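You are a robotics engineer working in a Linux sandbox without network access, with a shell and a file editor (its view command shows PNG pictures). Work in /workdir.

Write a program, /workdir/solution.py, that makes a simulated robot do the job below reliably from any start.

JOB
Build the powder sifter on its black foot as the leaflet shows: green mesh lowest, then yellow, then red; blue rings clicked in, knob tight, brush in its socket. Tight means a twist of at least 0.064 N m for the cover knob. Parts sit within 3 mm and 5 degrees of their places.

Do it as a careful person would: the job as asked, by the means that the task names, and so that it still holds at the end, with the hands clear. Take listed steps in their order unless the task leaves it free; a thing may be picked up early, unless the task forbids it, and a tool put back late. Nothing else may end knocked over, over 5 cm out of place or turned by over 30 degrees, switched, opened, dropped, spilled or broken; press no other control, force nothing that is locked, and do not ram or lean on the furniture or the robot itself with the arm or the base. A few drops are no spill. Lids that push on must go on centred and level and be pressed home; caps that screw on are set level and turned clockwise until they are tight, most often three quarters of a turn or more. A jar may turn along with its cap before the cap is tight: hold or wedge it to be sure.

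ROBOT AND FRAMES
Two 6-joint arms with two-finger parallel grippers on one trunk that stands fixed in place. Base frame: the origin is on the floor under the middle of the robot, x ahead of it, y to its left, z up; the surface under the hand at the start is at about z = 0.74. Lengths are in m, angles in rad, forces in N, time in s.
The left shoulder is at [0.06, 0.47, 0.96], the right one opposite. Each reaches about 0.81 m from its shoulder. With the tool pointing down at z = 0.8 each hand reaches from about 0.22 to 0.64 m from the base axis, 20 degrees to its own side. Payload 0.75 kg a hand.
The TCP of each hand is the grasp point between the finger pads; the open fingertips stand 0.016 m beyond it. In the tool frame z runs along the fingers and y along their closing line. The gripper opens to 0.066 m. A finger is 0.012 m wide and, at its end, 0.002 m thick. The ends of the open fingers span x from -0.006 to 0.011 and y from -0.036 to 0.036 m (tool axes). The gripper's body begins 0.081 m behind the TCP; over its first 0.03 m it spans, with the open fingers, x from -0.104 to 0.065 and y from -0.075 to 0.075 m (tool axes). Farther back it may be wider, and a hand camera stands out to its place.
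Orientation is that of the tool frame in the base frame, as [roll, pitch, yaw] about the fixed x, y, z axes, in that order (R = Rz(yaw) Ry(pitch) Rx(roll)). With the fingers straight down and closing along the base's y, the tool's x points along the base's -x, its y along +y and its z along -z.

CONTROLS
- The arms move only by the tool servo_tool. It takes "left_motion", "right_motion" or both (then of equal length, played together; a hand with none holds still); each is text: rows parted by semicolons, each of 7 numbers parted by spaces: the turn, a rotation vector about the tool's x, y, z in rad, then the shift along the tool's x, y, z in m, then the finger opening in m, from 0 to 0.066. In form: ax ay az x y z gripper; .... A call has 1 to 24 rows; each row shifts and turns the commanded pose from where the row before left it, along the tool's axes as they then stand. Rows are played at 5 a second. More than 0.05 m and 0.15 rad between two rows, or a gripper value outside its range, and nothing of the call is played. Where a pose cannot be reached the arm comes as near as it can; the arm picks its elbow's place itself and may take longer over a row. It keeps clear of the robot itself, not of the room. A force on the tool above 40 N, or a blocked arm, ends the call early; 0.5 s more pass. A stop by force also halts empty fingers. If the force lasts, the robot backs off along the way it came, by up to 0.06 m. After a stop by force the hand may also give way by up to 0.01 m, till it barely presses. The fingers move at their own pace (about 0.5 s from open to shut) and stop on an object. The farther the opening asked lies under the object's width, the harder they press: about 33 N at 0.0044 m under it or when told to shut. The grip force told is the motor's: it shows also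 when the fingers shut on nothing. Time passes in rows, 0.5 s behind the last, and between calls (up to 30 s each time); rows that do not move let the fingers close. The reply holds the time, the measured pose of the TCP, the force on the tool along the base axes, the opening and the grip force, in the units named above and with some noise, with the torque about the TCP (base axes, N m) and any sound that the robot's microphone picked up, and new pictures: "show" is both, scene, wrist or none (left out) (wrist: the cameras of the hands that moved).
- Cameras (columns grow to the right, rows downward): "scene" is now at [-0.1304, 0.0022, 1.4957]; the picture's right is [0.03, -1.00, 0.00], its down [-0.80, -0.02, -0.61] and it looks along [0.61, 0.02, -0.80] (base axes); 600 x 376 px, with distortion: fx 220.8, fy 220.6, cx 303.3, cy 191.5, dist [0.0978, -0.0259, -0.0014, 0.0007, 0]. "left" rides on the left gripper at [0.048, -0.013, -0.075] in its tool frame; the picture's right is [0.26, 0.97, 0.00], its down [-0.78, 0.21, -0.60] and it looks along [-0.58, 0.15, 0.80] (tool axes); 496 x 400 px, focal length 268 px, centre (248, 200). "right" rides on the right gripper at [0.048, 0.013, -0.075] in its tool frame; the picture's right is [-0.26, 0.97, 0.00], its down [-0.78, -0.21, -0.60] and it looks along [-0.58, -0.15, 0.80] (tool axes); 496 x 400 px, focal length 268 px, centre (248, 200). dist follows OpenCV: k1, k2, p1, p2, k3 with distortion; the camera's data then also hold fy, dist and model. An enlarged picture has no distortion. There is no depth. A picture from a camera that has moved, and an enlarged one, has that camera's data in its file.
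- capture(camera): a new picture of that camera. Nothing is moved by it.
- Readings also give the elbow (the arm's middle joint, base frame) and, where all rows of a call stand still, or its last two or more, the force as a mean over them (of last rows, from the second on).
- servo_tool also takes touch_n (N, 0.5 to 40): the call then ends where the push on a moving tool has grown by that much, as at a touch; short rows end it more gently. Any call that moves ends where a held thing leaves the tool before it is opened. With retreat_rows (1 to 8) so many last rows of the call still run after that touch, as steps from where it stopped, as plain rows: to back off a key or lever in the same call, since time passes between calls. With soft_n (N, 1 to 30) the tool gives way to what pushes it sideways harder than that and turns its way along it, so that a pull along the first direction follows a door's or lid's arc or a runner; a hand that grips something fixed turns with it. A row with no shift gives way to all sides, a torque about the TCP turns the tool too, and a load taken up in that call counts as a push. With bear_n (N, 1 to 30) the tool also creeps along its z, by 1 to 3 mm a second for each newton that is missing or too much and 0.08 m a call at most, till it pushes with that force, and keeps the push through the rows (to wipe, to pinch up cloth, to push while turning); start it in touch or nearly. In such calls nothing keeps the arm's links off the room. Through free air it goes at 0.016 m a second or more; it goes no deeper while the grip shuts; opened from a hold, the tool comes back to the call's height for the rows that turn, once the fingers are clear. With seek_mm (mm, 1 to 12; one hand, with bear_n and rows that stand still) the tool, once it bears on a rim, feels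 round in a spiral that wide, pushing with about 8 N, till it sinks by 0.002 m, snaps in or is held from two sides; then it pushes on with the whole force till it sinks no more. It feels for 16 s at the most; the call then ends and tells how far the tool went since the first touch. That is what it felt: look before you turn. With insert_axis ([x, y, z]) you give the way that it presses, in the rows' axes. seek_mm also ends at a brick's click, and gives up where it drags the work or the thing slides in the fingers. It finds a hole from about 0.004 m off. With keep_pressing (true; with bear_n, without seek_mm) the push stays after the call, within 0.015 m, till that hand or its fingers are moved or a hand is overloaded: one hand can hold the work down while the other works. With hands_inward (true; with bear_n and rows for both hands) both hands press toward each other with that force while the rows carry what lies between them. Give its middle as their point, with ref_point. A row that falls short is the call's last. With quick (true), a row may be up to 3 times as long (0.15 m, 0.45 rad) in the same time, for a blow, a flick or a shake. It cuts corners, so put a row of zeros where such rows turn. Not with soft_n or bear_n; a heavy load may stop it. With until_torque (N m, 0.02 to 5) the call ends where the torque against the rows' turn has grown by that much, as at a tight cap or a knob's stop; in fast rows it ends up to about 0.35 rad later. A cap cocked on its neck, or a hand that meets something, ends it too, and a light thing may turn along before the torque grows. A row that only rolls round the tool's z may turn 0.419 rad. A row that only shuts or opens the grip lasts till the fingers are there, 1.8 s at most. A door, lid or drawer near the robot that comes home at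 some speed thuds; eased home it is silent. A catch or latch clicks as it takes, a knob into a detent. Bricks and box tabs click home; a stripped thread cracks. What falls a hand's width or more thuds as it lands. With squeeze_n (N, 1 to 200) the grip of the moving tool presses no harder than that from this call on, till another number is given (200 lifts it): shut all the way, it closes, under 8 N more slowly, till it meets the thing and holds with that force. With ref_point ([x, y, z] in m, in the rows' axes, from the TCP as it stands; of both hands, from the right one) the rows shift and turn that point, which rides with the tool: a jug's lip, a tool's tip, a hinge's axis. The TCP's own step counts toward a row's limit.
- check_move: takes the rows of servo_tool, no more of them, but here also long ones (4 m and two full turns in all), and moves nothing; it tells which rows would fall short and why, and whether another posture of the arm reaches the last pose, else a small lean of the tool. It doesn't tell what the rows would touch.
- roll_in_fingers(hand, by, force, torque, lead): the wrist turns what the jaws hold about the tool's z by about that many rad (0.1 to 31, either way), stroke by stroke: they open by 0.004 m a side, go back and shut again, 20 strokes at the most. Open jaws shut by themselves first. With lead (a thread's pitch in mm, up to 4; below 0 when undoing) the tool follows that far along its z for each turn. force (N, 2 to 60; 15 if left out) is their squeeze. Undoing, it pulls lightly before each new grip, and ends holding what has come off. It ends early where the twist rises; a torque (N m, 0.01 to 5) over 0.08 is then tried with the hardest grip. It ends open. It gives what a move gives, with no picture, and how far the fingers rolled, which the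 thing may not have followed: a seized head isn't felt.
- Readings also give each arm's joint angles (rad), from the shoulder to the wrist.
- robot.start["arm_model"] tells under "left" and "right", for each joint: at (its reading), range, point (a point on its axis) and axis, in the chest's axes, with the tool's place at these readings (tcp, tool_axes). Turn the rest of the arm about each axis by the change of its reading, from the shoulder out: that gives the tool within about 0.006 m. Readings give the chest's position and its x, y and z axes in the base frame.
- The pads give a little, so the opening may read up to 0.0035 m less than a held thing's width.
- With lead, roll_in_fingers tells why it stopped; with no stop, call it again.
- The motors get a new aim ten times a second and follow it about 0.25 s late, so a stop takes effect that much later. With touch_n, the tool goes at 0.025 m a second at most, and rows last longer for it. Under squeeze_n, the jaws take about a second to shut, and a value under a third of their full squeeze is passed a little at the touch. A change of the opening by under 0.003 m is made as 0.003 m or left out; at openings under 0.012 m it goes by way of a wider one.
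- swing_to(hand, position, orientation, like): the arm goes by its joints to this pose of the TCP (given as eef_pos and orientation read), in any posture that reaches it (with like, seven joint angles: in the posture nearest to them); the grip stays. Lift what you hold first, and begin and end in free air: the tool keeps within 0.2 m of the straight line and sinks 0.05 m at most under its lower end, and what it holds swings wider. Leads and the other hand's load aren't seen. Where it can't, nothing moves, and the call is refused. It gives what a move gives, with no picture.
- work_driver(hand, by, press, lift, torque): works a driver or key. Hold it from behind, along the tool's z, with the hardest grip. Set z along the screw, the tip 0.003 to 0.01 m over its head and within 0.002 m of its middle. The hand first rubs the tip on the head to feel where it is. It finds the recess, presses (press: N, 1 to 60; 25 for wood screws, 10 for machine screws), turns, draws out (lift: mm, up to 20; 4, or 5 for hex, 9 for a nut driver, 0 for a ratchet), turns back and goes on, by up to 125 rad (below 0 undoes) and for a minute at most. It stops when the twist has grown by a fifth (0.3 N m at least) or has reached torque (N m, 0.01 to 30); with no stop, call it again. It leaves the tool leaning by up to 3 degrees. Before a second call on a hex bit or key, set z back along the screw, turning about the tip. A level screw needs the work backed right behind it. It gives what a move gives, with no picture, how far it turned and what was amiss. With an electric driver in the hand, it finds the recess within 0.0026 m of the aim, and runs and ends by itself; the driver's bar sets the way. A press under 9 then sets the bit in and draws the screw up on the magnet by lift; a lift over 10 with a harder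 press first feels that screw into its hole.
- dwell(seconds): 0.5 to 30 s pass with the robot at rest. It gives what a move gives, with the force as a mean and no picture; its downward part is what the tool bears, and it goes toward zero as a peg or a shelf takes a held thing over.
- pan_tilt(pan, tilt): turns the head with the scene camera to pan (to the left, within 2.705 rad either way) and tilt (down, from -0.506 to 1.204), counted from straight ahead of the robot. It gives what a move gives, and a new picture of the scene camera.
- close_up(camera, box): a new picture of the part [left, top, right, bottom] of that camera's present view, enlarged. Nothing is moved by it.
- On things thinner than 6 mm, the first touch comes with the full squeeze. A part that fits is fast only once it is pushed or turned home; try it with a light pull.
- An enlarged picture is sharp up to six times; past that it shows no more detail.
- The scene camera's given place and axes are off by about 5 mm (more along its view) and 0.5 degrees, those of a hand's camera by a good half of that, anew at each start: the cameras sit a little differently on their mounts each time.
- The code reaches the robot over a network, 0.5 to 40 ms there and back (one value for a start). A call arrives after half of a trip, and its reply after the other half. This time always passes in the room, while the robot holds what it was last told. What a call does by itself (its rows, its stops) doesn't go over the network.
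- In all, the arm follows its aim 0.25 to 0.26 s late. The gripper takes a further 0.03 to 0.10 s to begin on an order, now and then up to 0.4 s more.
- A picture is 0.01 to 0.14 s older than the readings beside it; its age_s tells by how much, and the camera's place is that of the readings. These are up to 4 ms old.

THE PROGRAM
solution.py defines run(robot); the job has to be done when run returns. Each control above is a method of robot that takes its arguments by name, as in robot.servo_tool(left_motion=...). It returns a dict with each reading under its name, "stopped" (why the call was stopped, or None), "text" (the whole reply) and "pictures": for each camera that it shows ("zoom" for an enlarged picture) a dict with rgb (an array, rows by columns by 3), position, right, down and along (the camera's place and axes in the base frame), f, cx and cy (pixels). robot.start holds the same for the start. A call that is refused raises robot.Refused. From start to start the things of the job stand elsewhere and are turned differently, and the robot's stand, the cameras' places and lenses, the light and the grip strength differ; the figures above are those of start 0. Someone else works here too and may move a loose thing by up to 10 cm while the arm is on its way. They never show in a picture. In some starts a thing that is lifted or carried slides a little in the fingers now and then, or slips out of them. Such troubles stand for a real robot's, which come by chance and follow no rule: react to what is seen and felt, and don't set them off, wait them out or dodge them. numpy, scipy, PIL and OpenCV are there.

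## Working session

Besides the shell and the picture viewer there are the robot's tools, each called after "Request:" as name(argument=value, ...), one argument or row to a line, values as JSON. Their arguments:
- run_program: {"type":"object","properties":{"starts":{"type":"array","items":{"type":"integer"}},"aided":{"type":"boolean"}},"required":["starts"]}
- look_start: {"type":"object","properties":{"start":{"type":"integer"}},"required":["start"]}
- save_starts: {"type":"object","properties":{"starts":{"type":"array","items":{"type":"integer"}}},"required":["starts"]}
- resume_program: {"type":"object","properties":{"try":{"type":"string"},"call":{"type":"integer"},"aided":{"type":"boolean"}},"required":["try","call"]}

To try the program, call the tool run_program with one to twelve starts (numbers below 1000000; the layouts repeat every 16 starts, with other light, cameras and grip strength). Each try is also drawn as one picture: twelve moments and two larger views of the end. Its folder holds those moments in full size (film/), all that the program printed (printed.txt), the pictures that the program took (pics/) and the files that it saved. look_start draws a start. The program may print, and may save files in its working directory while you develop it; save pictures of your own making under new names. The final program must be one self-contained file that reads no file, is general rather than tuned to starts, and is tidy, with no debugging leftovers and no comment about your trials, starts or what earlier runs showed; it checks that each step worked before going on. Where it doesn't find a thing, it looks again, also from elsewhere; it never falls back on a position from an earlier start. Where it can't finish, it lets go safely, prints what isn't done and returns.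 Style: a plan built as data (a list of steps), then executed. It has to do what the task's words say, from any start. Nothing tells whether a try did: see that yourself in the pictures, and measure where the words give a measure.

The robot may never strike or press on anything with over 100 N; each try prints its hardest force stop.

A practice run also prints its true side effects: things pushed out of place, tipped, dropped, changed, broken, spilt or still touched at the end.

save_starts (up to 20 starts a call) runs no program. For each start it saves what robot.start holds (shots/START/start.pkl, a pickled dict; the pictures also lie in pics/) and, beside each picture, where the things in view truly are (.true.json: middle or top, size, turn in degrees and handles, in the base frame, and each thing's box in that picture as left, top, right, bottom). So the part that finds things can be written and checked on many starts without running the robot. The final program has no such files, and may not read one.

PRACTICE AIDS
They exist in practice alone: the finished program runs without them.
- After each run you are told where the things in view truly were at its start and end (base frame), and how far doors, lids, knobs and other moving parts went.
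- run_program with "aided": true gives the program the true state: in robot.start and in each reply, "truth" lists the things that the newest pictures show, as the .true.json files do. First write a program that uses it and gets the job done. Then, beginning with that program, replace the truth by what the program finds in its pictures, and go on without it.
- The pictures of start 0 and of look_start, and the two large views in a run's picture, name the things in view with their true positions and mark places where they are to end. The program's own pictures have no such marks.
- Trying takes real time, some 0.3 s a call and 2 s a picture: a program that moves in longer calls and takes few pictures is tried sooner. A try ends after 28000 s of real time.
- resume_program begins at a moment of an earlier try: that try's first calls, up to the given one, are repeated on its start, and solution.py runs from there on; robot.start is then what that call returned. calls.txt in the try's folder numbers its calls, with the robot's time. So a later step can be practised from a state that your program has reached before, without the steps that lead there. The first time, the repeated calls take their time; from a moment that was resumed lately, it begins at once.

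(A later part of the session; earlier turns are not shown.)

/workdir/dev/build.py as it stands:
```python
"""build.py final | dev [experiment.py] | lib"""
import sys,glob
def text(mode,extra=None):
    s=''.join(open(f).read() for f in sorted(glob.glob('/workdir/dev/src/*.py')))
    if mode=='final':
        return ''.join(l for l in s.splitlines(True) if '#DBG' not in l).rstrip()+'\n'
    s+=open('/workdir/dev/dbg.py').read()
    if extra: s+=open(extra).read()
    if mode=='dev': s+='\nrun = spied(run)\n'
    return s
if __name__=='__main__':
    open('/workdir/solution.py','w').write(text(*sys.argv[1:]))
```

```bash
cd /workdir; ls runs/019_start73 runs/019_start136; cut -c1-220 runs/019_start73/log.txt | head -70
```

```text
runs/019_start136:
calls.txt
film
film.png
log.txt
pics
printed.txt
rec.pkl
solution.py
v000.png
v001.png
v002.png
v003.png
v004.png
v005.png
v006.png
v007.png
v008.png
v009.png
v010.png
v011.png
v012.png
v013.png
v014.png
v015.png
v016.png
v017.png
v018.png
v019.png
v020.png
v021.png
v022.png
v023.png
v024.png
v025.png
v026.png
v027.png
v028.png
v029.png
v030.png
v031.png
v032.png
v033.png
v034.png
v035.png
v036.png
v037.png
v038.png
v039.png
v040.png
v041.png
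v042.png
v043.png
v044.png
v045.png
v046.png
v047.png
v048.png
v049.png
v050.png
v051.png
v052.png
v053.png
v054.png
v055.png
v056.png
v057.png
v058.png
v059.png
v060.png
v061.png
v062.png
v063.png
v064.png
v065.png
v066.png
v067.png
v068.png
v069.png
v070.png
v071.png
v072.png
v073.png
v074.png
v075.png
v076.png
v077.png
v078.png
v079.png
v080.png
v081.png
v082.png
v083.png
v084.png
v085.png
v086.png
v087.png
v088.png
v089.png
v090.png
v091.png
v092.png
v093.png
v094.png
v095.png
v096.png
v097.png
v098.png
v099.png
v100.png
v101.png
v102.png
v103.png
v104.png
v105.png
v106.png
v107.png
v108.png
v109.png
v110.png
v111.png
v112.png
v113.png
v114.png
v115.png
v116.png
v117.png
v118.png
v119.png
v120.png
v121.png
v122.png
v123.png
v124.png
v125.png
v126.png
v127.png
v128.png
v129.png
v130.png
v131.png
v132.png
v133.png
v134.png
v135.png
v136.png
v137.png
v138.png
v139.png
v140.png
v141.png
v142.png
v143.png
v144.png
v145.png
v146.png
v147.png
v148.png
v149.png
v150.png
v151.png
v152.png
v153.png
v154.png
v155.png
v156.png
v157.png
v158.png
v159.png
v160.png
v161.png
v162.png
v163.png
v164.png
v165.png
v166.png
v167.png
v168.png
v169.png
v170.png
v171.png
v172.png
v173.png
v174.png
v175.png
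v176.png
v177.png
v178.png

runs/019_start73:
calls.txt
film
film.png
log.txt
pics
printed.txt
rec.pkl
solution.py
v000.png
v001.png
v002.png
v003.png
v004.png
v005.png
v006.png
v007.png
v008.png
v009.png
v010.png
v011.png
v012.png
v013.png
v014.png
v015.png
v016.png
v017.png
v018.png
v019.png
v020.png
v021.png
v022.png
v023.png
v024.png
v025.png
v026.png
v027.png
v028.png
v029.png
v030.png
v031.png
v032.png
v033.png
v034.png
v035.png
v036.png
v037.png
v038.png
v039.png
v040.png
v041.png
v042.png
v043.png
v044.png
v045.png
[12 5s]    fit#0 v9 fingertips p [0.3595 0.4696 1.1229] d [-3.1 -0.3  1.1] ax [28.5 -0. ] sc 0.90 n 114 err 0.16 0.18
[12 5s] mount left [ 2.1386 -0.3013 -2.5391] 0.9002960847451799
[13 5s]    fit#1 v10 fingertips p [ 0.3652 -0.4678  1.1224] d [1.8 1.9 0.2] ax [28.9  0.3] sc 0.93 n 110 err 0.17 0.19
[13 5s] mount right [-1.6891  1.8986  0.7331] 0.9272549861923104
[13 5s]    fit#2 v8 foot p [ 0.5354 -0.0606  0.7555] d [ 2.4 -0.6  3.5] ax [-0.2 -0.1] sc 0.68 n 382 err 1.65 0.32
[13 5s]    option foot 0.59 [ 0.533 -0.06 ] [ 0.5354 -0.0606  0.7555] 0 deg 0.68 n 382
[13 5s]    fit#3 v8 foot p [ 0.6027 -0.3283  0.7434] d [12.7 -8.8 -8.6] ax [ 0.7 -0.3] sc 0.35 n 355 err 3.30 0.40
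[13 5s]    option foot 0.17 [ 0.59   -0.3195] [ 0.6027 -0.3283  0.7434] 1 deg 0.35 n 355
[13 5s]    fit#4 v8 foot p [ 0.6007 -0.4996  0.751 ] d [-1.3  5.9 -1. ] ax [-0.2 -0.1] sc 0.25 n 353 err 3.76 0.42
[13 5s]    option foot 0.14 [ 0.602  -0.5055] [ 0.6007 -0.4996  0.751 ] 0 deg 0.25 n 353
[13 5s]    fit#5 v8 mesh p [ 0.3788 -0.1963  0.7503] d [ 3.3  0.2 -1.7] ax [ 0.5 -0.3] sc 0.83 n 220 err 2.35 0.57
[13 5s]    option mesh 0.54 [ 0.3755 -0.1965] [ 0.3788 -0.1963  0.7503] 1 deg 0.83 n 220
[13 5s]    fit#6 v8 mesh p [ 0.3663 -0.5039  0.7496] d [ 2.8 -1.4 -2.4] ax [ 0.2 -0.2] sc 0.83 n 223 err 2.57 0.45
[13 5s]    option mesh 0.63 [ 0.3635 -0.5025] [ 0.3663 -0.5039  0.7496] 0 deg 0.83 n 223
[13 5s]    fit#7 v8 mesh p [ 0.3689 -0.3452  0.7496] d [ 2.4 -0.2 -2.4] ax [ 0.2 -0.4] sc 0.80 n 223 err 2.41 0.52
[13 5s]    option mesh 0.66 [ 0.3665 -0.345 ] [ 0.3689 -0.3452  0.7496] 0 deg 0.80 n 223
[13 5s]    fit#8 v8 ring p [ 0.5993 -0.3253  0.7501] d [ 1.8 -1.3 -1.9] ax [-0.1 -0. ] sc 0.79 n 282 err 2.55 0.35
[13 5s]    option ring 0.71 [ 0.5975 -0.324 ] [ 0.5993 -0.3253  0.7501] 0 deg 0.79 n 282
[13 5s]    fit#9 v8 ring p [ 0.5994 -0.1967  0.7505] d [ 1.9 -0.2 -1.5] ax [-0.1 -0. ] sc 0.79 n 284 err 2.50 0.37
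[13 5s]    option ring 0.69 [ 0.5975 -0.1965] [ 0.5994 -0.1967  0.7505] 0 deg 0.79 n 284
[13 5s]    fit#10 v8 ring p [ 0.6027 -0.5056  0.7542] d [-5.3 -0.1  2.2] ax [-5.  -8.8] sc 0.46 n 280 err 3.81 0.42
[13 5s]    option ring 0.58 [ 0.608  -0.5055] [ 0.6027 -0.5056  0.7542] 10 deg 0.46 n 280
[13 5s]    fit#11 v8 ring p [ 0.6639 -0.2578  0.7542] d [6.4 1.7 2.2] ax [ 3.6 -3.7] sc 0.16 n 269 err 5.22 0.98
[13 5s]    option ring 0.31 [ 0.6575 -0.2595] [ 0.6639 -0.2578  0.7542] 5 deg 0.16 n 269
[13 5s]    fit#12 v8 ring p [ 0.6393 -0.5604  0.7491] d [-16.7   3.6  -2.9] ax [  8.8 -11.5] sc 0.13 n 258 err 5.70 0.76
[13 5s]    option ring 0.27 [ 0.656 -0.564] [ 0.6393 -0.5604  0.7491] 15 deg 0.13 n 258
[13 5s]    fit#13 v8 brush p [0.595  0.329  0.7563] d [5.  2.  4.3] ax [ 0.2 -0. ] sc 0.77 n 54 err 5.94 0.56
[13 5s]    option brush 0.28 [0.59  0.327] [0.595  0.329  0.7563] 0 deg 0.77 n 54
[13 5s]    fit#14 v8 brush p [0.6009 0.3317 0.7511] d [-14.6  -4.3  -0.9] ax [ 0.2 -0. ] sc 0.74 n 54 err 6.08 0.56
[13 5s]    option brush 0.14 [0.6155 0.336 ] [0.6009 0.3317 0.7511] 0 deg 0.74 n 54
[13 5s]    fit#15 v8 brush p [0.5672 0.3147 0.752 ] d [-0.3  2.7  0. ] ax [-0.2  0.2] sc 0.36 n 54 err 6.54 0.62
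[13 5s]    option brush 0.11 [0.5675 0.312 ] [0.5672 0.3147 0.752 ] 0 deg 0.36 n 54
[13 5s]    fit#16 v8 pan p [0.3552 0.0088 0.7494] d [-2.3 -0.2 -2.6] ax [-0.6 -0.1] sc 0.60 n 215 err 1.93 0.55
[13 5s]    fit#17 v8 pan p [0.3554 0.0088 0.7492] d [-0.3 -0.2 -1.6] ax [-0.7 -0.1] sc 0.60 n 215 err 1.93 0.55
[13 5s]    option pan 0.58 [0.3575 0.009 ] [0.3552 0.0088 0.7494] 1 deg 0.60 n 215
[13 5s]    option pan 0.58 [0.3575 0.009 ] [0.3554 0.0088 0.7492] 1 deg 0.60 n 215
[13 5s]    fit#18 v8 pan p [0.3771 0.2025 0.7546] d [10.6  0.   2.6] ax [0.8 0.4] sc 0.56 n 214 err 2.10 0.52
[13 5s]    fit#19 v8 pan p [0.3763 0.2022 0.7555] d [ 0.6  0.6 -2.7] ax [0.9 0.5] sc 0.56 n 214 err 2.08 0.52
[13 5s]    option pan 0.57 [0.3665 0.2025] [0.3771 0.2025 0.7546] 1 deg 0.56 n 214
[13 5s]    option pan 0.57 [0.3665 0.2025] [0.3763 0.2022 0.7555] 1 deg 0.56 n 214
[13 5s]    fit#20 v8 pan p [0.3778 0.3309 0.7543] d [11.3  2.4  2.3] ax [0.6 0.2] sc 0.53 n 213 err 2.18 0.50
[13 5s]    fit#21 v8 pan p [0.3766 0.3301 0.7557] d [ 1.1  1.4 -2.7] ax [0.8 0.4] sc 0.53 n 215 err 2.14 0.50
[13 5s]    option pan 0.56 [0.3665 0.3285] [0.3778 0.3309 0.7543] 1 deg 0.53 n 213
[13 5s]    option pan 0.56 [0.3665 0.3285] [0.3766 0.3301 0.7557] 1 deg 0.53 n 215
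[13 5s]    fit#22 v8 pan p [0.5779 0.1967 0.7469] d [-6.1 -2.8 -5.1] ax [-1.1 -0.3] sc 0.42 n 186 err 3.70 0.64
[13 5s]    fit#23 v8 pan p [0.5798 0.1973 0.7451] d [ 0.9 -0.3 -1.2] ax [-1.3 -0.4] sc 0.42 n 186 err 3.64 0.64
[13 5s]    option pan 0.46 [0.584  0.1995] [0.5779 0.1967 0.7469] 1 deg 0.42 n 186
[13 5s]    option pan 0.46 [0.584  0.1995] [0.5798 0.1973 0.7451] 1 deg 0.42 n 186
[13 5s]    fit#24 v8 pan p [0.5692 0.0724 0.7455] d [-11.8  -1.1  -6.5] ax [ 1.9 -0.9] sc 0.38 n 189 err 4.10 0.68
[13 5s]    fit#25 v8 pan p [0.5965 0.074  0.7547] d [ 6.1  0.6 -6.7] ax [0.2 0. ] sc 0.51 n 186 err 2.88 0.62
[13 5s]    option pan 0.38 [0.581  0.0735] [0.5692 0.0724 0.7455] 2 deg 0.38 n 189
[13 5s]    option pan 0.38 [0.581  0.0735] [0.5965 0.074  0.7547] 0 deg 0.51 n 186
[13 5s]    fit#26 v8 pan p [0.3393 0.1008 0.7523] d [-10.7  -7.2   0.3] ax [ 0.  -4.6] sc 0.19 n 218 err 2.85 1.13
[13 5s]    fit#27 v8 pan p [0.371  0.11   0.7666] d [1.4 7.3 2.1] ax [  2.3 -12. ] sc 0.22 n 217 err 2.74 0.98
[13 5s]    option pan 0.25 [0.35  0.108] [0.3393 0.1008 0.7523] 5 deg 0.19 n 218
[13 5s]    option pan 0.25 [0.35  0.108] [0.371  0.11   0.7666] 12 deg 0.22 n 217
[13 5s]    fit#28 v8 pan p [0.5019 0.3212 0.7522] d [  3.4 -17.8   0.2] ax [-0.3 10.7] sc 0.18 n 197 err 4.69 0.87
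[13 5s]    fit#29 v8 pan p [0.4825 0.3513 0.7422] d [-3.1 13.9  2.4] ax [-9.9  6. ] sc 0.17 n 196 err 4.36 1.11
[13 5s]    option pan 0.21 [0.4985 0.339 ] [0.5019 0.3212 0.7522] 11 deg 0.18 n 197
[13 5s]    option pan 0.21 [0.4985 0.339 ] [0.4825 0.3513 0.7422] 12 deg 0.17 n 196
[13 5s]    fit#30 v8 frame p [0.3518 0.0086 0.7527] d [-5.7 -0.4  0.7] ax [-0.   0.1] sc 0.64 n 340 err 1.48 0.41
[13 5s]    fit#31 v8 frame p [0.3519 0.0086 0.7526] d [-2.9 -0.4  2.5] ax [-0.   0.1] sc 0.64 n 340 err 1.49 0.41
[13 5s]    option frame 0.58 [0.3575 0.009 ] [0.3518 0.0086 0.7527] 0 deg 0.64 n 340
[13 5s]    option frame 0.58 [0.3575 0.009 ] [0.3519 0.0086 0.7526] 0 deg 0.64 n 340
[13 5s]    fit#32 v8 frame p [0.3777 0.2027 0.7535] d [11.2  0.2  1.5] ax [0.2 0.2] sc 0.67 n 331 err 1.57 0.37
[13 5s]    fit#33 v8 frame p [0.3774 0.2026 0.7539] d [ 1.7  1.  -4.3] ax [0.2 0.2] sc 0.67 n 331 err 1.57 0.37
[13 5s]    option frame 0.57 [0.3665 0.2025] [0.3777 0.2027 0.7535] 0 deg 0.67 n 331
[13 5s]    option frame 0.57 [0.3665 0.2025] [0.3774 0.2026 0.7539] 0 deg 0.67 n 331
[13 5s]    fit#34 v8 frame p [0.3784 0.3313 0.7532] d [11.9  2.8  1.2] ax [ 0.1 -0.1] sc 0.66 n 326 err 1.63 0.35
[13 5s]    fit#35 v8 frame p [0.378  0.331  0.7536] d [ 2.5  2.3 -4.8] ax [ 0.2 -0. ] sc 0.66 n 326 err 1.63 0.35
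```

```bash
cd /workdir; cat dev/lg.py; grep -v -e 'fit#' -e ' option ' runs/019_start73/log.txt | cut -c1-220 | tail -45
```

```text
"""lg.py RUN [from_call [to_call]] : the log with only the best fit of each view"""
import sys,re
L=open(f'/workdir/runs/{sys.argv[1]}/log.txt').read().split('\n')
a=int(sys.argv[2]) if len(sys.argv)>2 else 0; b=int(sys.argv[3]) if len(sys.argv)>3 else 10**9
out=[];last=None;n=0
for l in L:
    m=re.match(r'\[(\d+) ',l)
    if m: n=int(m.group(1))
    if not a<=n<=b: continue
    l=re.sub(r'\s+',' ',l).replace('[ ','[').replace(' ]',']')
    l=re.sub(r'(-?\d+\.\d\d)\d+(?=[ \]])',lambda m:m.group(0) if abs(float(m.group(0)))<1.0 and 'fit#' in l else m.group(1),l)
    f=re.search(r'fit#\d+ (v\d+ \w+).* sc ([\d.]+) n (\d+)',l)
    if f:
        s=float(f.group(2))*int(f.group(3))**.5
        if last and last[0]==f.group(1):
            if s>last[1]: out[-1]=l; last=(f.group(1),s)
            continue
        last=(f.group(1),s)
    else: last=None
    out.append(l)
print('\n'.join(x[:230] for x in out))
[51 53s]    width 0.0032
[59 61s]    gap [  3.6555   4.5634 -61.3552] tilt [-1.2214  7.7657] [-10.7  12.5   1.3] w 3.0
[61 66s]    gap [  1.6065   3.5167 -22.7779] tilt [-0.7329  0.8838] [ 1.4 -0.7  2.1] w 3.0
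[61 66s] SETBACK the left arm does not reach
[62 68s] SETBACK there is no room to set the pan down
[69 74s]    gap [ -2.677    5.7227 -51.8018] tilt [-2.0259  8.3734] [-11.6  12.2   0.6] w 3.0
[71 79s]    gap [  0.0296   4.0172 -21.8701] tilt [-3.8827  2.2283] [-2.6  3.2  1.4] w 2.7
[71 79s] SETBACK the left arm does not reach
[72 81s] SETBACK there is no room to set the pan down
[79 87s]    gap [ -6.2503   6.4886 -53.3234] tilt [-5.0247  9.8383] [-11.2  12.2   0.5] w 2.7
[79 87s] SETBACK the left arm does not reach
[79 87s] SETBACK there is no room to set the pan down
[87 93s]    gap [ -2.2239   6.958  -50.5346] tilt [-5.2201  9.6013] [-11.5  12.3   0.8] w 2.7
[87 93s] SETBACK the left arm does not reach
[87 93s] Traceback (most recent call last):
  File "solution.py", line 1954, in run
    try: main(Spy(robot))
         ~~~~^^^^^^^^^^^^
  File "solution.py", line 1985, in run
    b.persist(b.add, step)
    ~~~~~~~~~^^^^^^^^^^^^^
  File "solution.py", line 1843, in persist
    raise trouble
  File "solution.py", line 1838, in persist
    return action(*step)
  File "solution.py", line 1812, in add
    if not self.confirm(step, self.place(step)):
                              ~~~~~~~~~~^^^^^^
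  File "solution.py", line 1713, in place
    placing.lower()
    ~~~~~~~~~~~~~^^
  File "solution.py", line 1315, in lower
    self.line_up()
    ~~~~~~~~~~~~^^
  File "solution.py", line 1298, in line_up
    self.arm.come_down_to(aim.turned(righting * (0 if steady else gain), (aim * self.hold.offset).p))
    ~~~~~~~~~~~~~~~~~~~~~^^^^^^^^^^^^^^^^^^^^^^^^^^^^^^^^^^^^^^^^^^^^^^^^^^^^^^^^^^^^^^^^^^^^^^^^^^^^
  File "solution.py", line 657, in come_down_to
    now, q = self.solve(self.aim), self.solve(aim)
                                   ~~~~~~~~~~^^^^^
  File "solution.py", line 586, in solve
    raise Setback('the %s arm does not reach' % self.side)
<run_path>.Setback: the left arm does not reach

[87 93s] real time 291
```

```bash
cd /workdir; grep -v -e 'fit#' -e ' option ' runs/019_start136/log.txt | cut -c1-200 | awk '/STEP cover/{f=1} f' | head -120
```

```text
[53 55s] STEP cover
[53 55s] choice 1.303952315866519
[53 55s] plan left lean 46 [0.65   0.2533 0.7527] True
[59 63s]    miss [ 1.2177  2.8887 -3.6296] q [ 0.492  0.806  1.37  -1.044  0.527  1.487]
[61 66s]    miss [ 0.5957  0.1546 -0.108 ] q [ 0.489  0.81   1.382 -1.089  0.513  1.539]
[64 69s]    at grasp [-1.6449  1.2118 -0.3992] [-8.9  4.2  4. ]
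[65 70s]    width 0.0149
[68 72s] REFUSED swing_to it found no way there; nothing moved
[76 80s]    gap [ -6.7384   0.2011 -43.1305] tilt [-2.674   0.3247] [-12.2  10.    1.2] w 14.9
[78 83s]    gap [  1.4143   2.9761 -19.3222] tilt [-0.393  -0.0162] [-2.7  1.4  3.3] w 14.9
[80 86s]    gap [-0.2628 -0.4418 -9.8046] tilt [-0.0261  0.1   ] [ 0.7 -0.3  2.1] w 14.9
[82 88s]    gap [-0.7437 -0.5936 -3.5144] tilt [-0.0307  0.101 ] [-0.2  0.9  3. ] w 14.9
[84 88s]    gap [-0.8097 -0.5952 -2.0082] tilt [-0.1133  0.0301] [-0.6  0.2  2.2] w 14.9
[88 93s] SEATED cover [ 0.5068  0.6638 -1.6583] [0.0837 0.062 ] 0.5446506193277251
[88 93s] STEP knob
[88 93s] choice 1.7503000089462173
[88 93s] plan right lean 41 [ 0.5635 -0.3263  0.7531] True
[94 100s]    miss [ 3.5336 -4.2968  0.3237] q [-0.009  0.88   1.246  0.836  1.251 -2.072]
[96 104s]    miss [-0.0637  0.1026  0.7389] q [-0.019  0.895  1.218  0.84   1.272 -2.073]
[99 106s]    at grasp [-0.7591  1.174   0.022 ] [-10.7  -1.3   3.9]
[100 108s]    width 0.0248
[102 109s] REFUSED swing_to it found no way there; nothing moved
[112 119s]    twofold [ 0.6346 -3.7238 -0.653 ] [-0.831  -0.2175]
[112 119s]    gap [  1.0943  -2.5923 -47.585 ] tilt [-3.5166  5.2145] [-12.7 -10.1  -0.8] w 24.8
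[115 122s]    twofold [-0.2133 -4.1667 -1.4795] [-0.0969  0.1412]
[115 122s]    gap [  2.1986  -3.0723 -24.3658] tilt [ 0.036  -0.3985] [-0.2  0.5  3.4] w 24.8
[118 126s]    twofold [ 0.3728 -4.5334 -2.3957] [-0.2736 -0.0328]
[118 126s]    gap [  0.4553  -0.9219 -14.5236] tilt [-0.0478 -0.0006] [-0.2  0.4  3. ] w 24.8
[121 127s]    twofold [ 0.1551 -4.3325 -2.0673] [-0.2148  0.177 ]
[121 127s]    gap [ 0.196  -0.8008 -9.6846] tilt [-0.1919 -0.1877] [-0.4 -0.5  5.4] w 24.8
[124 128s]    twofold [ 1.0245 -4.4868 -2.4881] [-0.1884  0.208 ]
[124 128s]    gap [-0.8382 -0.9893 -9.2743] tilt [-0.4724 -0.3126] [-1.2 -1.2  7.4] w 24.8
[127 130s]    twofold [ 0.7934 -4.0838 -2.0293] [-0.373  -0.0051]
[127 130s]    gap [ -0.9109  -0.3693 -15.2727] tilt [0.1549 0.6066] [ 1.5  1.7 -5.9] w 24.8
[130 134s]    twofold [ 0.6704 -3.3826 -1.6313] [-0.2804 -0.4288]
[130 134s]    gap [ -4.2457  -2.4934 -47.0221] tilt [-1.9252 -1.4912] [2.7 1.8 3.1] w 24.8
[133 137s]    twofold [ 0.1921 -4.3985 -1.6479] [-0.2663  0.074 ]
[133 137s]    gap [  2.899   -2.53   -17.0476] tilt [ 0.2527 -0.1974] [-2.6 -2.7  1.9] w 24.8
[136 140s]    twofold [ 0.4673 -4.6109 -2.0022] [-0.3489  0.1304]
[136 140s]    gap [  0.0602  -1.3604 -15.6146] tilt [ 0.0598 -0.2221] [1.6 1.4 3.8] w 24.8
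[139 144s]    twofold [ 0.4074 -4.5028 -1.9955] [-0.1937  0.1046]
[139 144s]    gap [  0.0641  -0.2403 -15.9415] tilt [-0.048  -0.2052] [0.4 0.2 2.9] w 24.8
[142 146s]    twofold [ 0.6601 -4.1865 -2.1695] [-0.3629  0.2202]
[142 146s]    gap [-0.2597 -1.2593 -9.917 ] tilt [-0.0934 -0.4407] [-0.6 -1.7  5.6] w 24.8
[145 147s]    twofold [ 1.0653 -4.3442 -2.3703] [-0.209   0.3846]
[145 147s]    gap [-1.0104 -1.3508 -9.6335] tilt [-0.5043 -0.7107] [0.2 0.4 8.9] w 24.8
[148 148s]    twofold [ 0.5075 -4.3956 -2.0795] [-0.2976  0.1385]
[148 148s]    gap [ -0.3921  -0.797  -14.9812] tilt [0.1616 0.2626] [ 1.7  0.3 -5.8] w 24.8
[151 152s]    twofold [ 0.2964 -2.7174 -1.079 ] [ 0.0257 -0.2694]
[151 152s]    gap [ -3.342   -1.5321 -45.4917] tilt [-1.45   -1.1613] [-5.1 -3.7  1.1] w 24.8
[154 155s]    twofold [-0.0851 -3.5919 -1.5879] [-0.1779 -0.07  ]
[154 155s]    gap [  2.7578  -3.5677 -15.9264] tilt [ 0.1419 -0.2843] [-9.3 -6.7  0.9] w 24.8
[157 159s]    twofold [ 0.4624 -4.505  -2.2212] [-0.3227  0.1932]
[157 159s]    gap [  0.4907  -0.1726 -12.6059] tilt [ 0.2824 -0.033 ] [-8.4 -7.   1.5] w 24.8
[160 160s]    twofold [ 0.272  -3.9458 -2.0387] [-0.2918  0.1   ]
[160 160s]    gap [  0.0442  -1.0129 -11.8242] tilt [ 0.1187 -0.2139] [0.1 0.  3. ] w 24.8
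[163 162s]    twofold [ 1.4405 -4.0727 -2.2992] [-0.0302  0.3505]
[163 162s]    gap [-1.479  -1.2927 -9.2563] tilt [-0.5867 -0.7334] [1.7 0.1 8.3] w 24.8
[166 162s]    twofold [ 1.1503 -4.1401 -2.3705] [-0.3436  0.3921]
[166 162s]    gap [-1.6704 -1.15   -9.0153] tilt [0.398  0.1328] [6.8 4.2 9.2] w 24.8
[169 164s]    twofold [-0.1433 -2.9492  5.8909] [0.5565 1.0998]
[169 164s]    gap [ 0.5016  2.2938 -9.3734] tilt [-0.2513 -0.0767] [ 1.7  0.5 -6.9] w 24.8
[171 168s]    no sight see_twofold the cover is not seen in its place
[172 168s]    no sight see_twofold the cover is not seen in its place
[173 168s]    gap [ -7.665   -1.953  -51.1865] tilt [-1.3832 -0.6404] [-1.7 -1.   1.8] w 24.8
[176 172s]    twofold [-5.2332  0.2809  9.0903] [0.4355 0.2686]
[176 172s]    gap [  3.3654   3.1315 -10.0813] tilt [-0.4586  0.0318] [1.3 1.7 2.9] w 24.8
[179 175s]    twofold [-3.0276  1.8834  9.8036] [0.6721 0.2459]
[179 175s]    gap [ 1.4214  2.3243 -9.6179] tilt [-0.2987  0.07  ] [-8.4 -6.6  0.5] w 24.8
[182 179s]    twofold [-0.8705  3.3468 15.6564] [0.2369 0.1952]
[182 179s]    gap [ -0.0628   3.0523 -11.3866] tilt [-0.2977 -0.0229] [0.2 0.3 1.7] w 24.8
[185 182s]    twofold [-0.4869  5.1249 18.0028] [-0.2749  0.3177]
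[185 182s]    gap [ -0.4982   3.0501 -11.7719] tilt [-0.1467 -0.0616] [1.4 0.7 2.3] w 24.8
[188 186s]    twofold [-1.7686  5.7837 16.4043] [0.3284 0.5961]
[188 186s]    gap [ -0.0556   2.6399 -10.9573] tilt [-0.3198  0.0327] [-10.2  -9.9   0.3] w 24.8
[191 190s]    gap [-0.9238 -0.5402 -5.7937] tilt [-0.2607 -0.106 ] [-1.5 -0.7  1.7] w 24.8
[194 193s]    gap [-0.8614 -0.4814 -5.8283] tilt [-0.2476 -0.0172] [-10.5  -9.7   0.3] w 24.8
[197 197s]    gap [-0.9385 -0.5305 -5.798 ] tilt [-0.3055 -0.0226] [2.1 1.2 2.4] w 24.8
[198 201s] SETBACK the knob would not line up
[206 206s]    gap [  2.1607  11.8802 -22.5795] tilt [4.5559 5.4262] [-15.4 -12.   -2.4] w 24.8
[208 209s]    no sight see_twofold the cover is not seen in its place
[210 209s]    gap [-1.3113 -0.8869 -5.6386] tilt [-0.5125 -0.2297] [3.  2.  1.9] w 24.8
[213 213s]    gap [-1.0534 -0.6143 -5.7895] tilt [-0.2907 -0.0284] [-2.1 -2.1  1.6] w 24.8
[216 216s]    gap [-0.9356 -0.6238 -5.7956] tilt [-0.1897 -0.0744] [1.  1.2 1.7] w 24.8
[219 220s]    gap [-1.0343 -0.6273 -5.7934] tilt [-0.2941  0.0262] [-1.9 -2.1  1.9] w 24.8
[222 224s]    gap [-0.8974 -0.5166 -5.8379] tilt [-0.2819  0.1558] [0.8 0.2 3.7] w 24.8
[225 227s]    gap [-1.0272 -0.5739 -5.7852] tilt [-0.3334  0.1334] [1.  0.  2.4] w 24.8
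[228 231s]    gap [-0.9674 -0.6089 -5.7892] tilt [-0.2187  0.1466] [0.9 1.5 2.8] w 24.8
[231 234s]    gap [-0.9724 -0.615  -5.7943] tilt [-0.1399  0.1009] [1.5 0.5 2.3] w 24.8
[234 238s]    gap [-1.0244 -0.5971 -5.7892] tilt [-0.275   0.1394] [1.8 1.2 2.5] w 24.8
[235 242s] SETBACK the knob would not line up
[238 248s]    TEXT servo_tool ["stopped in row 4 (right hand): the force on the tool changed by as much as was asked; the commanded pose now lies on the row's line, as far along as the tool got"]
[238 248s]    aside [13.2267 16.5085 55.3972] [-2.2  0.1 -0.2]
[240 251s] choice 1.7503000089462217
[240 251s] plan right lean 41 [ 0.5257 -0.095   0.752 ] True
[243 255s] SETBACK the knob is not where it was
[254 260s] choice 4.647515532451267
[254 260s] plan right lean 22 [ 0.5466 -0.0829  0.7537] False
[256 265s] SETBACK the knob is not where it was
[266 268s] choice 4.551235386550801
[266 268s] plan right lean 22 [ 0.5468 -0.0829  0.7538] False
[268 273s] SETBACK the knob is not where it was
[278 277s] choice 4.596938331981109
[278 277s] plan right lean 22 [ 0.5467 -0.0829  0.7538] False
[280 282s] SETBACK the knob is not where it was
[290 285s] choice 4.65276497619649
[290 285s] plan right lean 22 [ 0.5467 -0.0829  0.7537] False
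[292 290s] SETBACK the knob is not where it was
[302 294s] choice 4.615832618869417
[302 294s] plan right lean 22 [ 0.5466 -0.0829  0.7537] False
[304 299s] SETBACK the knob is not where it was
[304 299s] Traceback (most recent call last):
  File "solution.py", line 1954, in run
    try: main(Spy(robot))
         ~~~~^^^^^^^^^^^^
  File "solution.py", line 1985, in run
    b.persist(b.add, step)
    ~~~~~~~~~^^^^^^^^^^^^^
  File "solution.py", line 1843, in persist
    raise trouble
```

```bash
cd /workdir; for s in 17 37 56 90 96 114 131 134; do echo == $s; grep -v -e 'fit#' -e ' option ' runs/019_start$s/log.txt | cut -c1-160 | awk '/STEP knob/{f=1} /stroke /{f=0} f' | grep -e twofold -e gap -e SEATED -e SETBACK| tail -7; done
```

```text
== 17
[120 129s]    twofold [-0.0648 -4.0463 -0.7274] [-0.1154  0.0613]
[120 129s]    gap [  0.6253   0.2668 -14.3965] tilt [ 0.2198 -0.2373] [0.9 1.  3.5] w 24.8
[123 130s]    twofold [ 0.5467 -4.5665 -1.2771] [-0.3098  0.1427]
[123 130s]    gap [ 0.232   0.3259 -9.3819] tilt [ 0.1584 -0.3992] [-4.9 -5.4  4.1] w 24.8
[126 131s]    twofold [-0.4335 -4.9306 -1.2511] [-0.3796  0.0975]
[126 131s]    gap [ 0.2703  0.4617 -6.5979] tilt [-0.3062 -0.3166] [-8.2 -6.6  4.5] w 24.8
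[130 136s] SEATED knob [-0.5715 -1.9848  5.2078] [ 0.1661 -0.2981] 0.4702646256168965
== 37
[137 162s]    gap [  0.2513  -1.7097 -24.771 ] tilt [0.2079 0.371 ] [-4.5 -3.9  2.7] w 24.8
[140 166s]    gap [ -0.8318   0.7733 -15.6967] tilt [-0.0573 -0.3558] [2.2 1.  3.8] w 24.8
[143 169s]    gap [  1.2759   1.0069 -13.0092] tilt [0.0065 0.362 ] [-6.2 -3.7  0.6] w 24.8
[146 173s]    gap [ -0.3509   0.2494 -15.8804] tilt [0.0845 0.0974] [-5.8 -4.4  1.6] w 24.8
[149 174s]    gap [-1.6478 -0.2681 -9.0105] tilt [-0.1896  0.0081] [2.  1.5 2.8] w 24.8
[152 175s]    gap [-1.2892 -0.8857 -4.6511] tilt [-0.0468 -0.6677] [3.1 2.2 1.7] w 24.8
[156 180s] SEATED knob [-0.4837 -0.1246  6.0046] [ 0.2915 -0.5374] 0.46759764520657904
== 56
[148 166s]    twofold [-0.4193 -3.9358 -1.0606] [-0.2113  0.2676]
[148 166s]    gap [  5.1105  -1.5423 -25.3505] tilt [-0.754  -1.1071] [1.2 0.2 3.3] w 23.9
[151 170s]    gap [ -0.8616  -1.5611 -12.6457] tilt [0.021  0.2187] [2.5 2.  2.7] w 23.9
[154 174s]    twofold [-0.558  -3.6419 -1.4995] [-0.1099  0.3808]
[154 174s]    gap [  0.8382   0.2248 -16.9963] tilt [0.1133 0.1951] [-0.8 -0.8  3.2] w 23.9
[157 175s]    gap [-1.0376 -1.1725 -7.2062] tilt [0.1317 0.1457] [0.7 0.8 3.9] w 23.9
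[161 180s] SEATED knob [ 0.5995 -4.6421  2.9623] [0.376  0.6105] 0.47709606492842405
== 90
[116 128s]    twofold [ 0.5099 -3.6131 -1.2784] [0.539  0.4665]
[116 128s]    gap [  1.1553  -0.6944 -16.1137] tilt [-0.2012 -0.1953] [0.5 0.  2.8] w 24.1
[119 131s]    twofold [ 0.4389 -4.07   -1.4926] [0.521 0.5  ]
[119 131s]    gap [  0.8724  -0.1906 -14.5328] tilt [-0.1529 -0.0548] [-3.8 -4.1  2.3] w 24.1
[122 133s]    twofold [-0.3043 -4.4154 -1.2775] [0.5452 0.6805]
[122 133s]    gap [ 0.5019  0.7166 -6.8506] tilt [-0.1096 -0.1859] [-3.5 -2.2  2. ] w 24.1
[126 138s] SEATED knob [ 0.7201 -2.7277  4.8791] [0.2065 0.2176] 0.5753519929492885
== 96
[133 141s]    twofold [ 0.7993 -1.946   0.1508] [-0.357   0.6965]
[133 141s]    gap [-0.4147  0.6835 -9.7183] tilt [0.4907 0.4432] [2.  2.4 3.6] w 24.9
[136 142s]    twofold [ 0.9922 -2.3708  0.9386] [-0.2663  0.4453]
[136 142s]    gap [ 0.2695  0.4597 -7.8543] tilt [0.0629 0.767 ] [1.3 2.3 4.6] w 24.9
[139 143s]    twofold [ 1.44   -2.1784  0.6715] [0.0036 0.3475]
[139 143s]    gap [-0.236   0.2793 -7.4792] tilt [-0.3477  0.6264] [1.  1.1 6.9] w 24.9
[143 148s] SEATED knob [ 2.8256 -2.3559  4.9523] [-0.237  -0.0735] 0.5138978843849026
== 114
[132 146s]    twofold [-1.0623 -2.9566 -0.6608] [1.1565 0.0323]
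[132 146s]    gap [ -0.4024  -2.2686 -25.6072] tilt [ 0.0739 -0.7576] [2.  2.7 4.2] w 24.3
[135 150s]    twofold [-0.6595 -2.7587 -0.715 ] [-0.1036 -0.1881]
[135 150s]    gap [  0.624   -0.3256 -15.5476] tilt [ 0.0721 -0.2581] [-0.8 -0.4  2.5] w 24.3
[138 151s]    twofold [-1.2513 -3.4573 -2.0744] [-0.2093 -0.4159]
[138 151s]    gap [-0.0795 -0.2238 -6.9966] tilt [-0.0337  0.0315] [2.8 2.5 2.8] w 24.3
[142 156s] SEATED knob [-0.8057  0.1103  6.1556] [ 0.1723 -0.6511] 0.5390484317082231
== 131
[133 146s]    gap [  0.856   -0.3219 -14.1698] tilt [0.0054 0.0942] [0.7 1.4 2.9] w 23.5
[136 147s]    gap [-0.4207  0.2301 -8.7603] tilt [-0.3708 -0.0921] [3.3 3.  4.1] w 23.5
[139 148s]    gap [-0.485  -0.4594 -6.8994] tilt [-0.2243  0.0258] [0.9 1.6 2.2] w 23.5
[143 154s] SEATED knob [ 0.2365 -2.1188  5.44  ] [ 0.2622 -0.3605] 0.37494179910630177
[144 154s] SEATED knob [ 0.6676 -4.9092  3.469 ] [0.9191 0.0399] 0.3520468101726878
[149 158s] SEATED knob [-0.4735  0.0706  6.2297] [ 0.8517 -0.3384] 0.3532411213330987
[150 158s] SEATED knob [ 3.1458 -2.8098  3.1837] [0.4272 0.2959] 0.43246867664046956
== 134
[121 132s]    gap [  0.4187  -0.233  -13.267 ] tilt [-0.2999  0.2161] [1.2 2.  3.2] w 23.8
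[124 134s]    gap [ 0.0154  0.504  -9.4501] tilt [-0.3825  0.1669] [-0.3 -1.4  3. ] w 23.8
[127 135s]    twofold [ 0.8833 -3.0242 -1.2967] [-0.6787 -0.3428]
[127 135s]    gap [-0.2164  0.5449 -8.1054] tilt [-0.5513 -0.0077] [0.3 1.3 3.6] w 23.8
[130 136s]    twofold [ 0.8747 -3.0717 -0.8725] [-1.0087 -0.8671]
[130 136s]    gap [-0.122   0.2307 -6.4332] tilt [-0.0333  0.414 ] [1.6 0.9 4. ] w 23.8
[134 141s] SEATED knob [ 0.4186 -1.0661  5.6197] [ 0.3134 -0.5293] 0.5067802209391183
```

```bash
cd /workdir; python dev/lg.py 019_start136 100 128; cat dev/t18.py
```

```text
[100 108s] width 0.0248
[102 109s] REFUSED swing_to it found no way there; nothing moved
[107 116s] fit#131 v44 cover p [0.5859 -0.0151 0.7988] d [0.2 -0. -0.5] ax [0.4 0.1] sc 0.48 n 250 err 0.53 0.25
[108 116s] fit#133 v45 cover p [0.5908 -0.0105 0.7966] d [-0.1 0.2 0.2] ax [0. -0.] sc 0.52 n 272 err 0.34 0.15
[111 119s] fit#134 v46 knob p [-0.0013 -0.0004 -0.0005] d [-1.3 -0.4 -0.5] ax [0.4 0.1] sc 0.64 n 78 err 0.61 0.89
[111 119s] fit#135 v46 cover p [0.5873 -0.009 0.799] d [-2.2 -2.5 1.5] ax [3.3 -5.1] sc 0.52 n 111 err 0.79 0.40
[112 119s] fit#139 v47 knob p [0.5909 -0.0111 0.8655] d [2.8 -7.1 6.6] ax [-4.3 5.] sc 0.54 n 142 err 0.70 0.46
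[112 119s] twofold [0.63 -3.72 -0.65] [-0.83 -0.21]
[112 119s] gap [1.09 -2.59 -47.58] tilt [-3.51 5.21] [-12.7 -10.1 -0.8] w 24.8
[114 122s] fit#141 v48 knob p [-0.0017 -0.0004 -0.0003] d [-1.7 -0.4 -0.3] ax [0.4 0.1] sc 0.59 n 114 err 0.39 0.55
[114 122s] fit#142 v48 cover p [0.5938 -0.0134 0.7992] d [-0.5 -0.2 1.2] ax [-0.3 -0.1] sc 0.56 n 160 err 0.22 0.19
[115 122s] fit#145 v49 knob p [0.5896 -0.0106 0.8416] d [1.2 -3.1 -2.] ax [-0. -0.3] sc 0.53 n 139 err 0.75 0.47
[115 122s] twofold [-0.21 -4.16 -1.47] [-0.09 0.14]
[115 122s] gap [2.19 -3.07 -24.36] tilt [0.03 -0.39] [-0.2 0.5 3.4] w 24.8
[117 126s] fit#148 v50 knob p [-0.0021 -0.0003 -0.0002] d [-2.1 -0.3 -0.2] ax [0.5 0.1] sc 0.60 n 114 err 0.41 0.53
[117 126s] fit#149 v50 cover p [0.5904 -0.0129 0.7976] d [-0.9 -1.2 1.3] ax [-0.1 0.] sc 0.62 n 143 err 0.17 0.20
[118 126s] fit#151 v51 knob p [0.5917 -0.0137 0.8309] d [1.4 -4. -3.1] ax [-0.3 -0.] sc 0.54 n 135 err 0.79 0.46
[118 126s] twofold [0.37 -4.53 -2.39] [-0.27 -0.03]
[118 126s] gap [0.45 -0.92 -14.52] tilt [-0.04 -0.00] [-0.2 0.4 3.] w 24.8
[120 127s] fit#154 v52 knob p [-0.0018 -0.0004 -0.0003] d [-1.8 -0.4 -0.3] ax [0.4 0.1] sc 0.60 n 112 err 0.41 0.56
[120 127s] fit#155 v52 cover p [0.5906 -0.0119 0.7967] d [-0.7 -0.2 0.5] ax [0.1 0.1] sc 0.62 n 137 err 0.17 0.21
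[121 127s] fit#156 v53 knob p [0.5918 -0.0134 0.8264] d [1.6 -3.4 -2.7] ax [-0.4 -0.] sc 0.53 n 134 err 0.80 0.49
[121 127s] twofold [0.15 -4.33 -2.06] [-0.21 0.17]
[121 127s] gap [0.19 -0.80 -9.68] tilt [-0.19 -0.18] [-0.4 -0.5 5.4] w 24.8
[123 128s] fit#159 v54 knob p [-0.0018 -0.0004 -0.0003] d [-1.8 -0.4 -0.3] ax [0.4 0.2] sc 0.61 n 112 err 0.42 0.55
[123 128s] fit#160 v54 cover p [0.5902 -0.0112 0.7972] d [-0.7 -0.5 0.8] ax [0.1 -0.] sc 0.62 n 137 err 0.17 0.20
[124 128s] fit#161 v55 knob p [0.593 -0.0134 0.8259] d [1.4 -3.8 -2.9] ax [-0.7 -0.1] sc 0.54 n 134 err 0.80 0.47
[124 128s] twofold [1.02 -4.48 -2.48] [-0.18 0.20]
[124 128s] gap [-0.83 -0.98 -9.27] tilt [-0.47 -0.31] [-1.2 -1.2 7.4] w 24.8
[126 130s] fit#164 v56 knob p [-0.0018 -0.0004 -0.0003] d [-1.8 -0.4 -0.3] ax [0.4 0.2] sc 0.60 n 114 err 0.40 0.54
[126 130s] fit#165 v56 cover p [0.5895 -0.0105 0.7971] d [-0.9 -0.8 0.6] ax [-0.1 -0.1] sc 0.60 n 142 err 0.18 0.21
[127 130s] fit#166 v57 knob p [0.593 -0.0138 0.8322] d [1.7 -3.4 -2.6] ax [-0.2 0.6] sc 0.54 n 135 err 0.78 0.46
[127 130s] twofold [0.79 -4.08 -2.02] [-0.37 -0.00]
[127 130s] gap [-0.91 -0.36 -15.27] tilt [0.15 0.60] [1.5 1.7 -5.9] w 24.8
from lib import *
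run=sys.argv[1]; rec=load(run)
S={s.name:s for s in (FOOT,SOCKET,PAN,FRAME,RING,MESH,SWEEPER,COVER,KNOB,BRUSH)}
ims=[]
for i in map(int,sys.argv[2].split(',')):
    v=getview(run,rec,i); ims.append(draw(v,[],label='v%d'%i))
sheet(ims,int(sys.argv[3]) if len(sys.argv)>3 else 3)
```

```bash
cd /workdir/dev; python t18.py 019_start136 50,51,54,55,66,67 2; cat lib.py; sed -n 1,80p dbg.py
```

```text
import sys; sys.path.insert(0,'/workdir/dev')
import build as _b
exec(compile(_b.text('lib'),'lib_src','exec'))
def load(run):
    return pickle.load(open(f'/workdir/runs/{run}/rec.pkl','rb'))
def getview(run,rec,i):
    d=rec['views'][i]; v=View.__new__(View); v.rgb=cv2.imread(f'/workdir/runs/{run}/v%03d.png'%i)[...,::-1].copy(); v.size=np.array(v.rgb.shape[1::-1])
    v.pose=Pose(*d['pose']); v.f=d['f']; v.centre=d['centre']; v.dist=d['dist']; v.blinds=[(NOTHING.in_fingers(HERE,d['arms'][d['camera']][2]),Pose(*d['tool']))] if 'tool' in d else []; v.camera=d['camera']; v.id=i
    return v
def draw(view,items,k=1,hiders=(),label=None,gamma=1.0):
    im=cv2.resize(view.rgb,None,fx=k,fy=k,interpolation=cv2.INTER_CUBIC)
    if gamma!=1: im=(255*(im/255.)**gamma).astype(np.uint8)
    for j,(shape,pose) in enumerate(items):
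        for u in view.project(outline(shape,pose,view,hiders)[0]):
            x,y=int(round((u[0]+.5)*k-.5)),int(round((u[1]+.5)*k-.5))
            im[max(y,0):y+2,max(x,0):x+2]=[(255,0,255),(0,255,255),(255,255,0),(0,255,0)][j%4]
    if getattr(view,'camera','hand')!='scene': im=im[::-1,::-1].copy()
    if label: cv2.putText(im,label,(4,14),0,0.5,(0,255,0),1)
    return im
def sheet(ims,cols=4,name='m'):
    H=max(i.shape[0] for i in ims);W=max(i.shape[1] for i in ims)
    M=np.zeros((H*((len(ims)+cols-1)//cols),W*min(cols,len(ims)),3),np.uint8)
    for k,i in enumerate(ims): M[k//cols*H:k//cols*H+i.shape[0],k%cols*W:k%cols*W+i.shape[1]]=i
    cv2.imwrite(f'/workdir/pics/{name}.png',M[...,::-1])

import pickle, time
np.set_printoptions(precision=4, suppress=True, linewidth=220)
REC = dict(views=[], fits=[], arm=[], calls=[])
STATE = dict(n=0, t=0, on=False, truth={})
def log(*a):
    if STATE['on']:
        with open('log.txt', 'a') as f:
            print('[%d %.0fs]' % (STATE['n'], STATE['t']), *a, file=f)
def pp(p): return (p.p.copy(), p.R.copy())
def record_view(rig, camera, view):
    if not STATE['on']: return
    view.id = len(REC['views'])
    cv2.imwrite('v%03d.png' % view.id, view.rgb[..., ::-1])
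    REC['views'].append(dict(camera=camera, call=STATE['n'], pose=pp(view.pose), f=view.f, centre=view.centre, dist=view.dist,
        arms={s: (pp(a.pose), a.joints, a.width) for s, a in rig.arms.items()}, truth=rig.reading.get('truth')))
    if view.blinds: REC['views'][-1]['tool'] = pp(view.blinds[0][1])
def record_fit(shape, guess, view, shift, tilt, hiders, r):
    if not STATE['on']: return
    REC['fits'].append(dict(shape=shape.name, guess=pp(guess), view=getattr(view, 'id', -1), shift=shift, tilt=tilt, hiders=[(s.name, pp(p)) for s, p in hiders], pose=pp(r.pose), score=r.score))
    log('   fit#%d v%d %s' % (len(REC['fits']) - 1, getattr(view, 'id', -1), shape.name), 'p', np.round(r.pose.p, 4), 'd', np.round((r.pose.p - guess.p) * 1e3, 1), 'ax', np.round(r.pose.axis[:2] / DEG, 1), 'sc %.2f n %d' % (r.score, r.count), 'err %.2f %.2f' % (norm(r.error[:3]) * 1e3, norm(r.error[3:]) / DEG))
def record_arm(arm, kind):
    if not STATE['on']: return
    REC['arm'].append(dict(side=arm.side, kind=kind, call=STATE['n'], aim=pp(arm.aim), qa=arm.model.joints(arm.aim, arm.joints), q=arm.joints, pose=pp(arm.pose), force=arm.read('wrist_force'), torque=arm.read('ft_torque'), width=arm.width, stopped=arm.rig.reading['stopped']))
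class Spy:
    def __init__(s, robot):
        s._r = robot; s.start = robot.start; s.Refused = robot.Refused; STATE['on'] = True
    def __getattr__(s, name):
        def f(**k):
            STATE['n'] += 1
            try: r = getattr(s._r, name)(**k)
            except s.Refused as e:
                log('REFUSED', name, e); raise
            STATE['t'] = r.get('t', STATE['t'])
            extra = [l for l in r['text'].split('\n') if l and not l.startswith(('t:', 'left_', 'right_', 'chest', 'head pan', 'stops so far')) and 'joints allow' not in l]
            if extra and name not in ('capture', 'close_up'): log('   TEXT', name, extra)
            for o in r.get('truth') or []: pass
            REC['calls'].append((name, k, {a: b for a, b in r.items() if a not in ('pictures', 'text')}))
            return r
        return f
def dump():
    pickle.dump(REC, open('rec.pkl', 'wb'))
def spied(main):
    def run(robot):
        t = time.time()
        try: main(Spy(robot))
        except Exception:
            import traceback; log(traceback.format_exc()); print(traceback.format_exc()[-120:])
        finally:
            log('real time %.0f' % (time.time() - t)); dump()
    return run
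```

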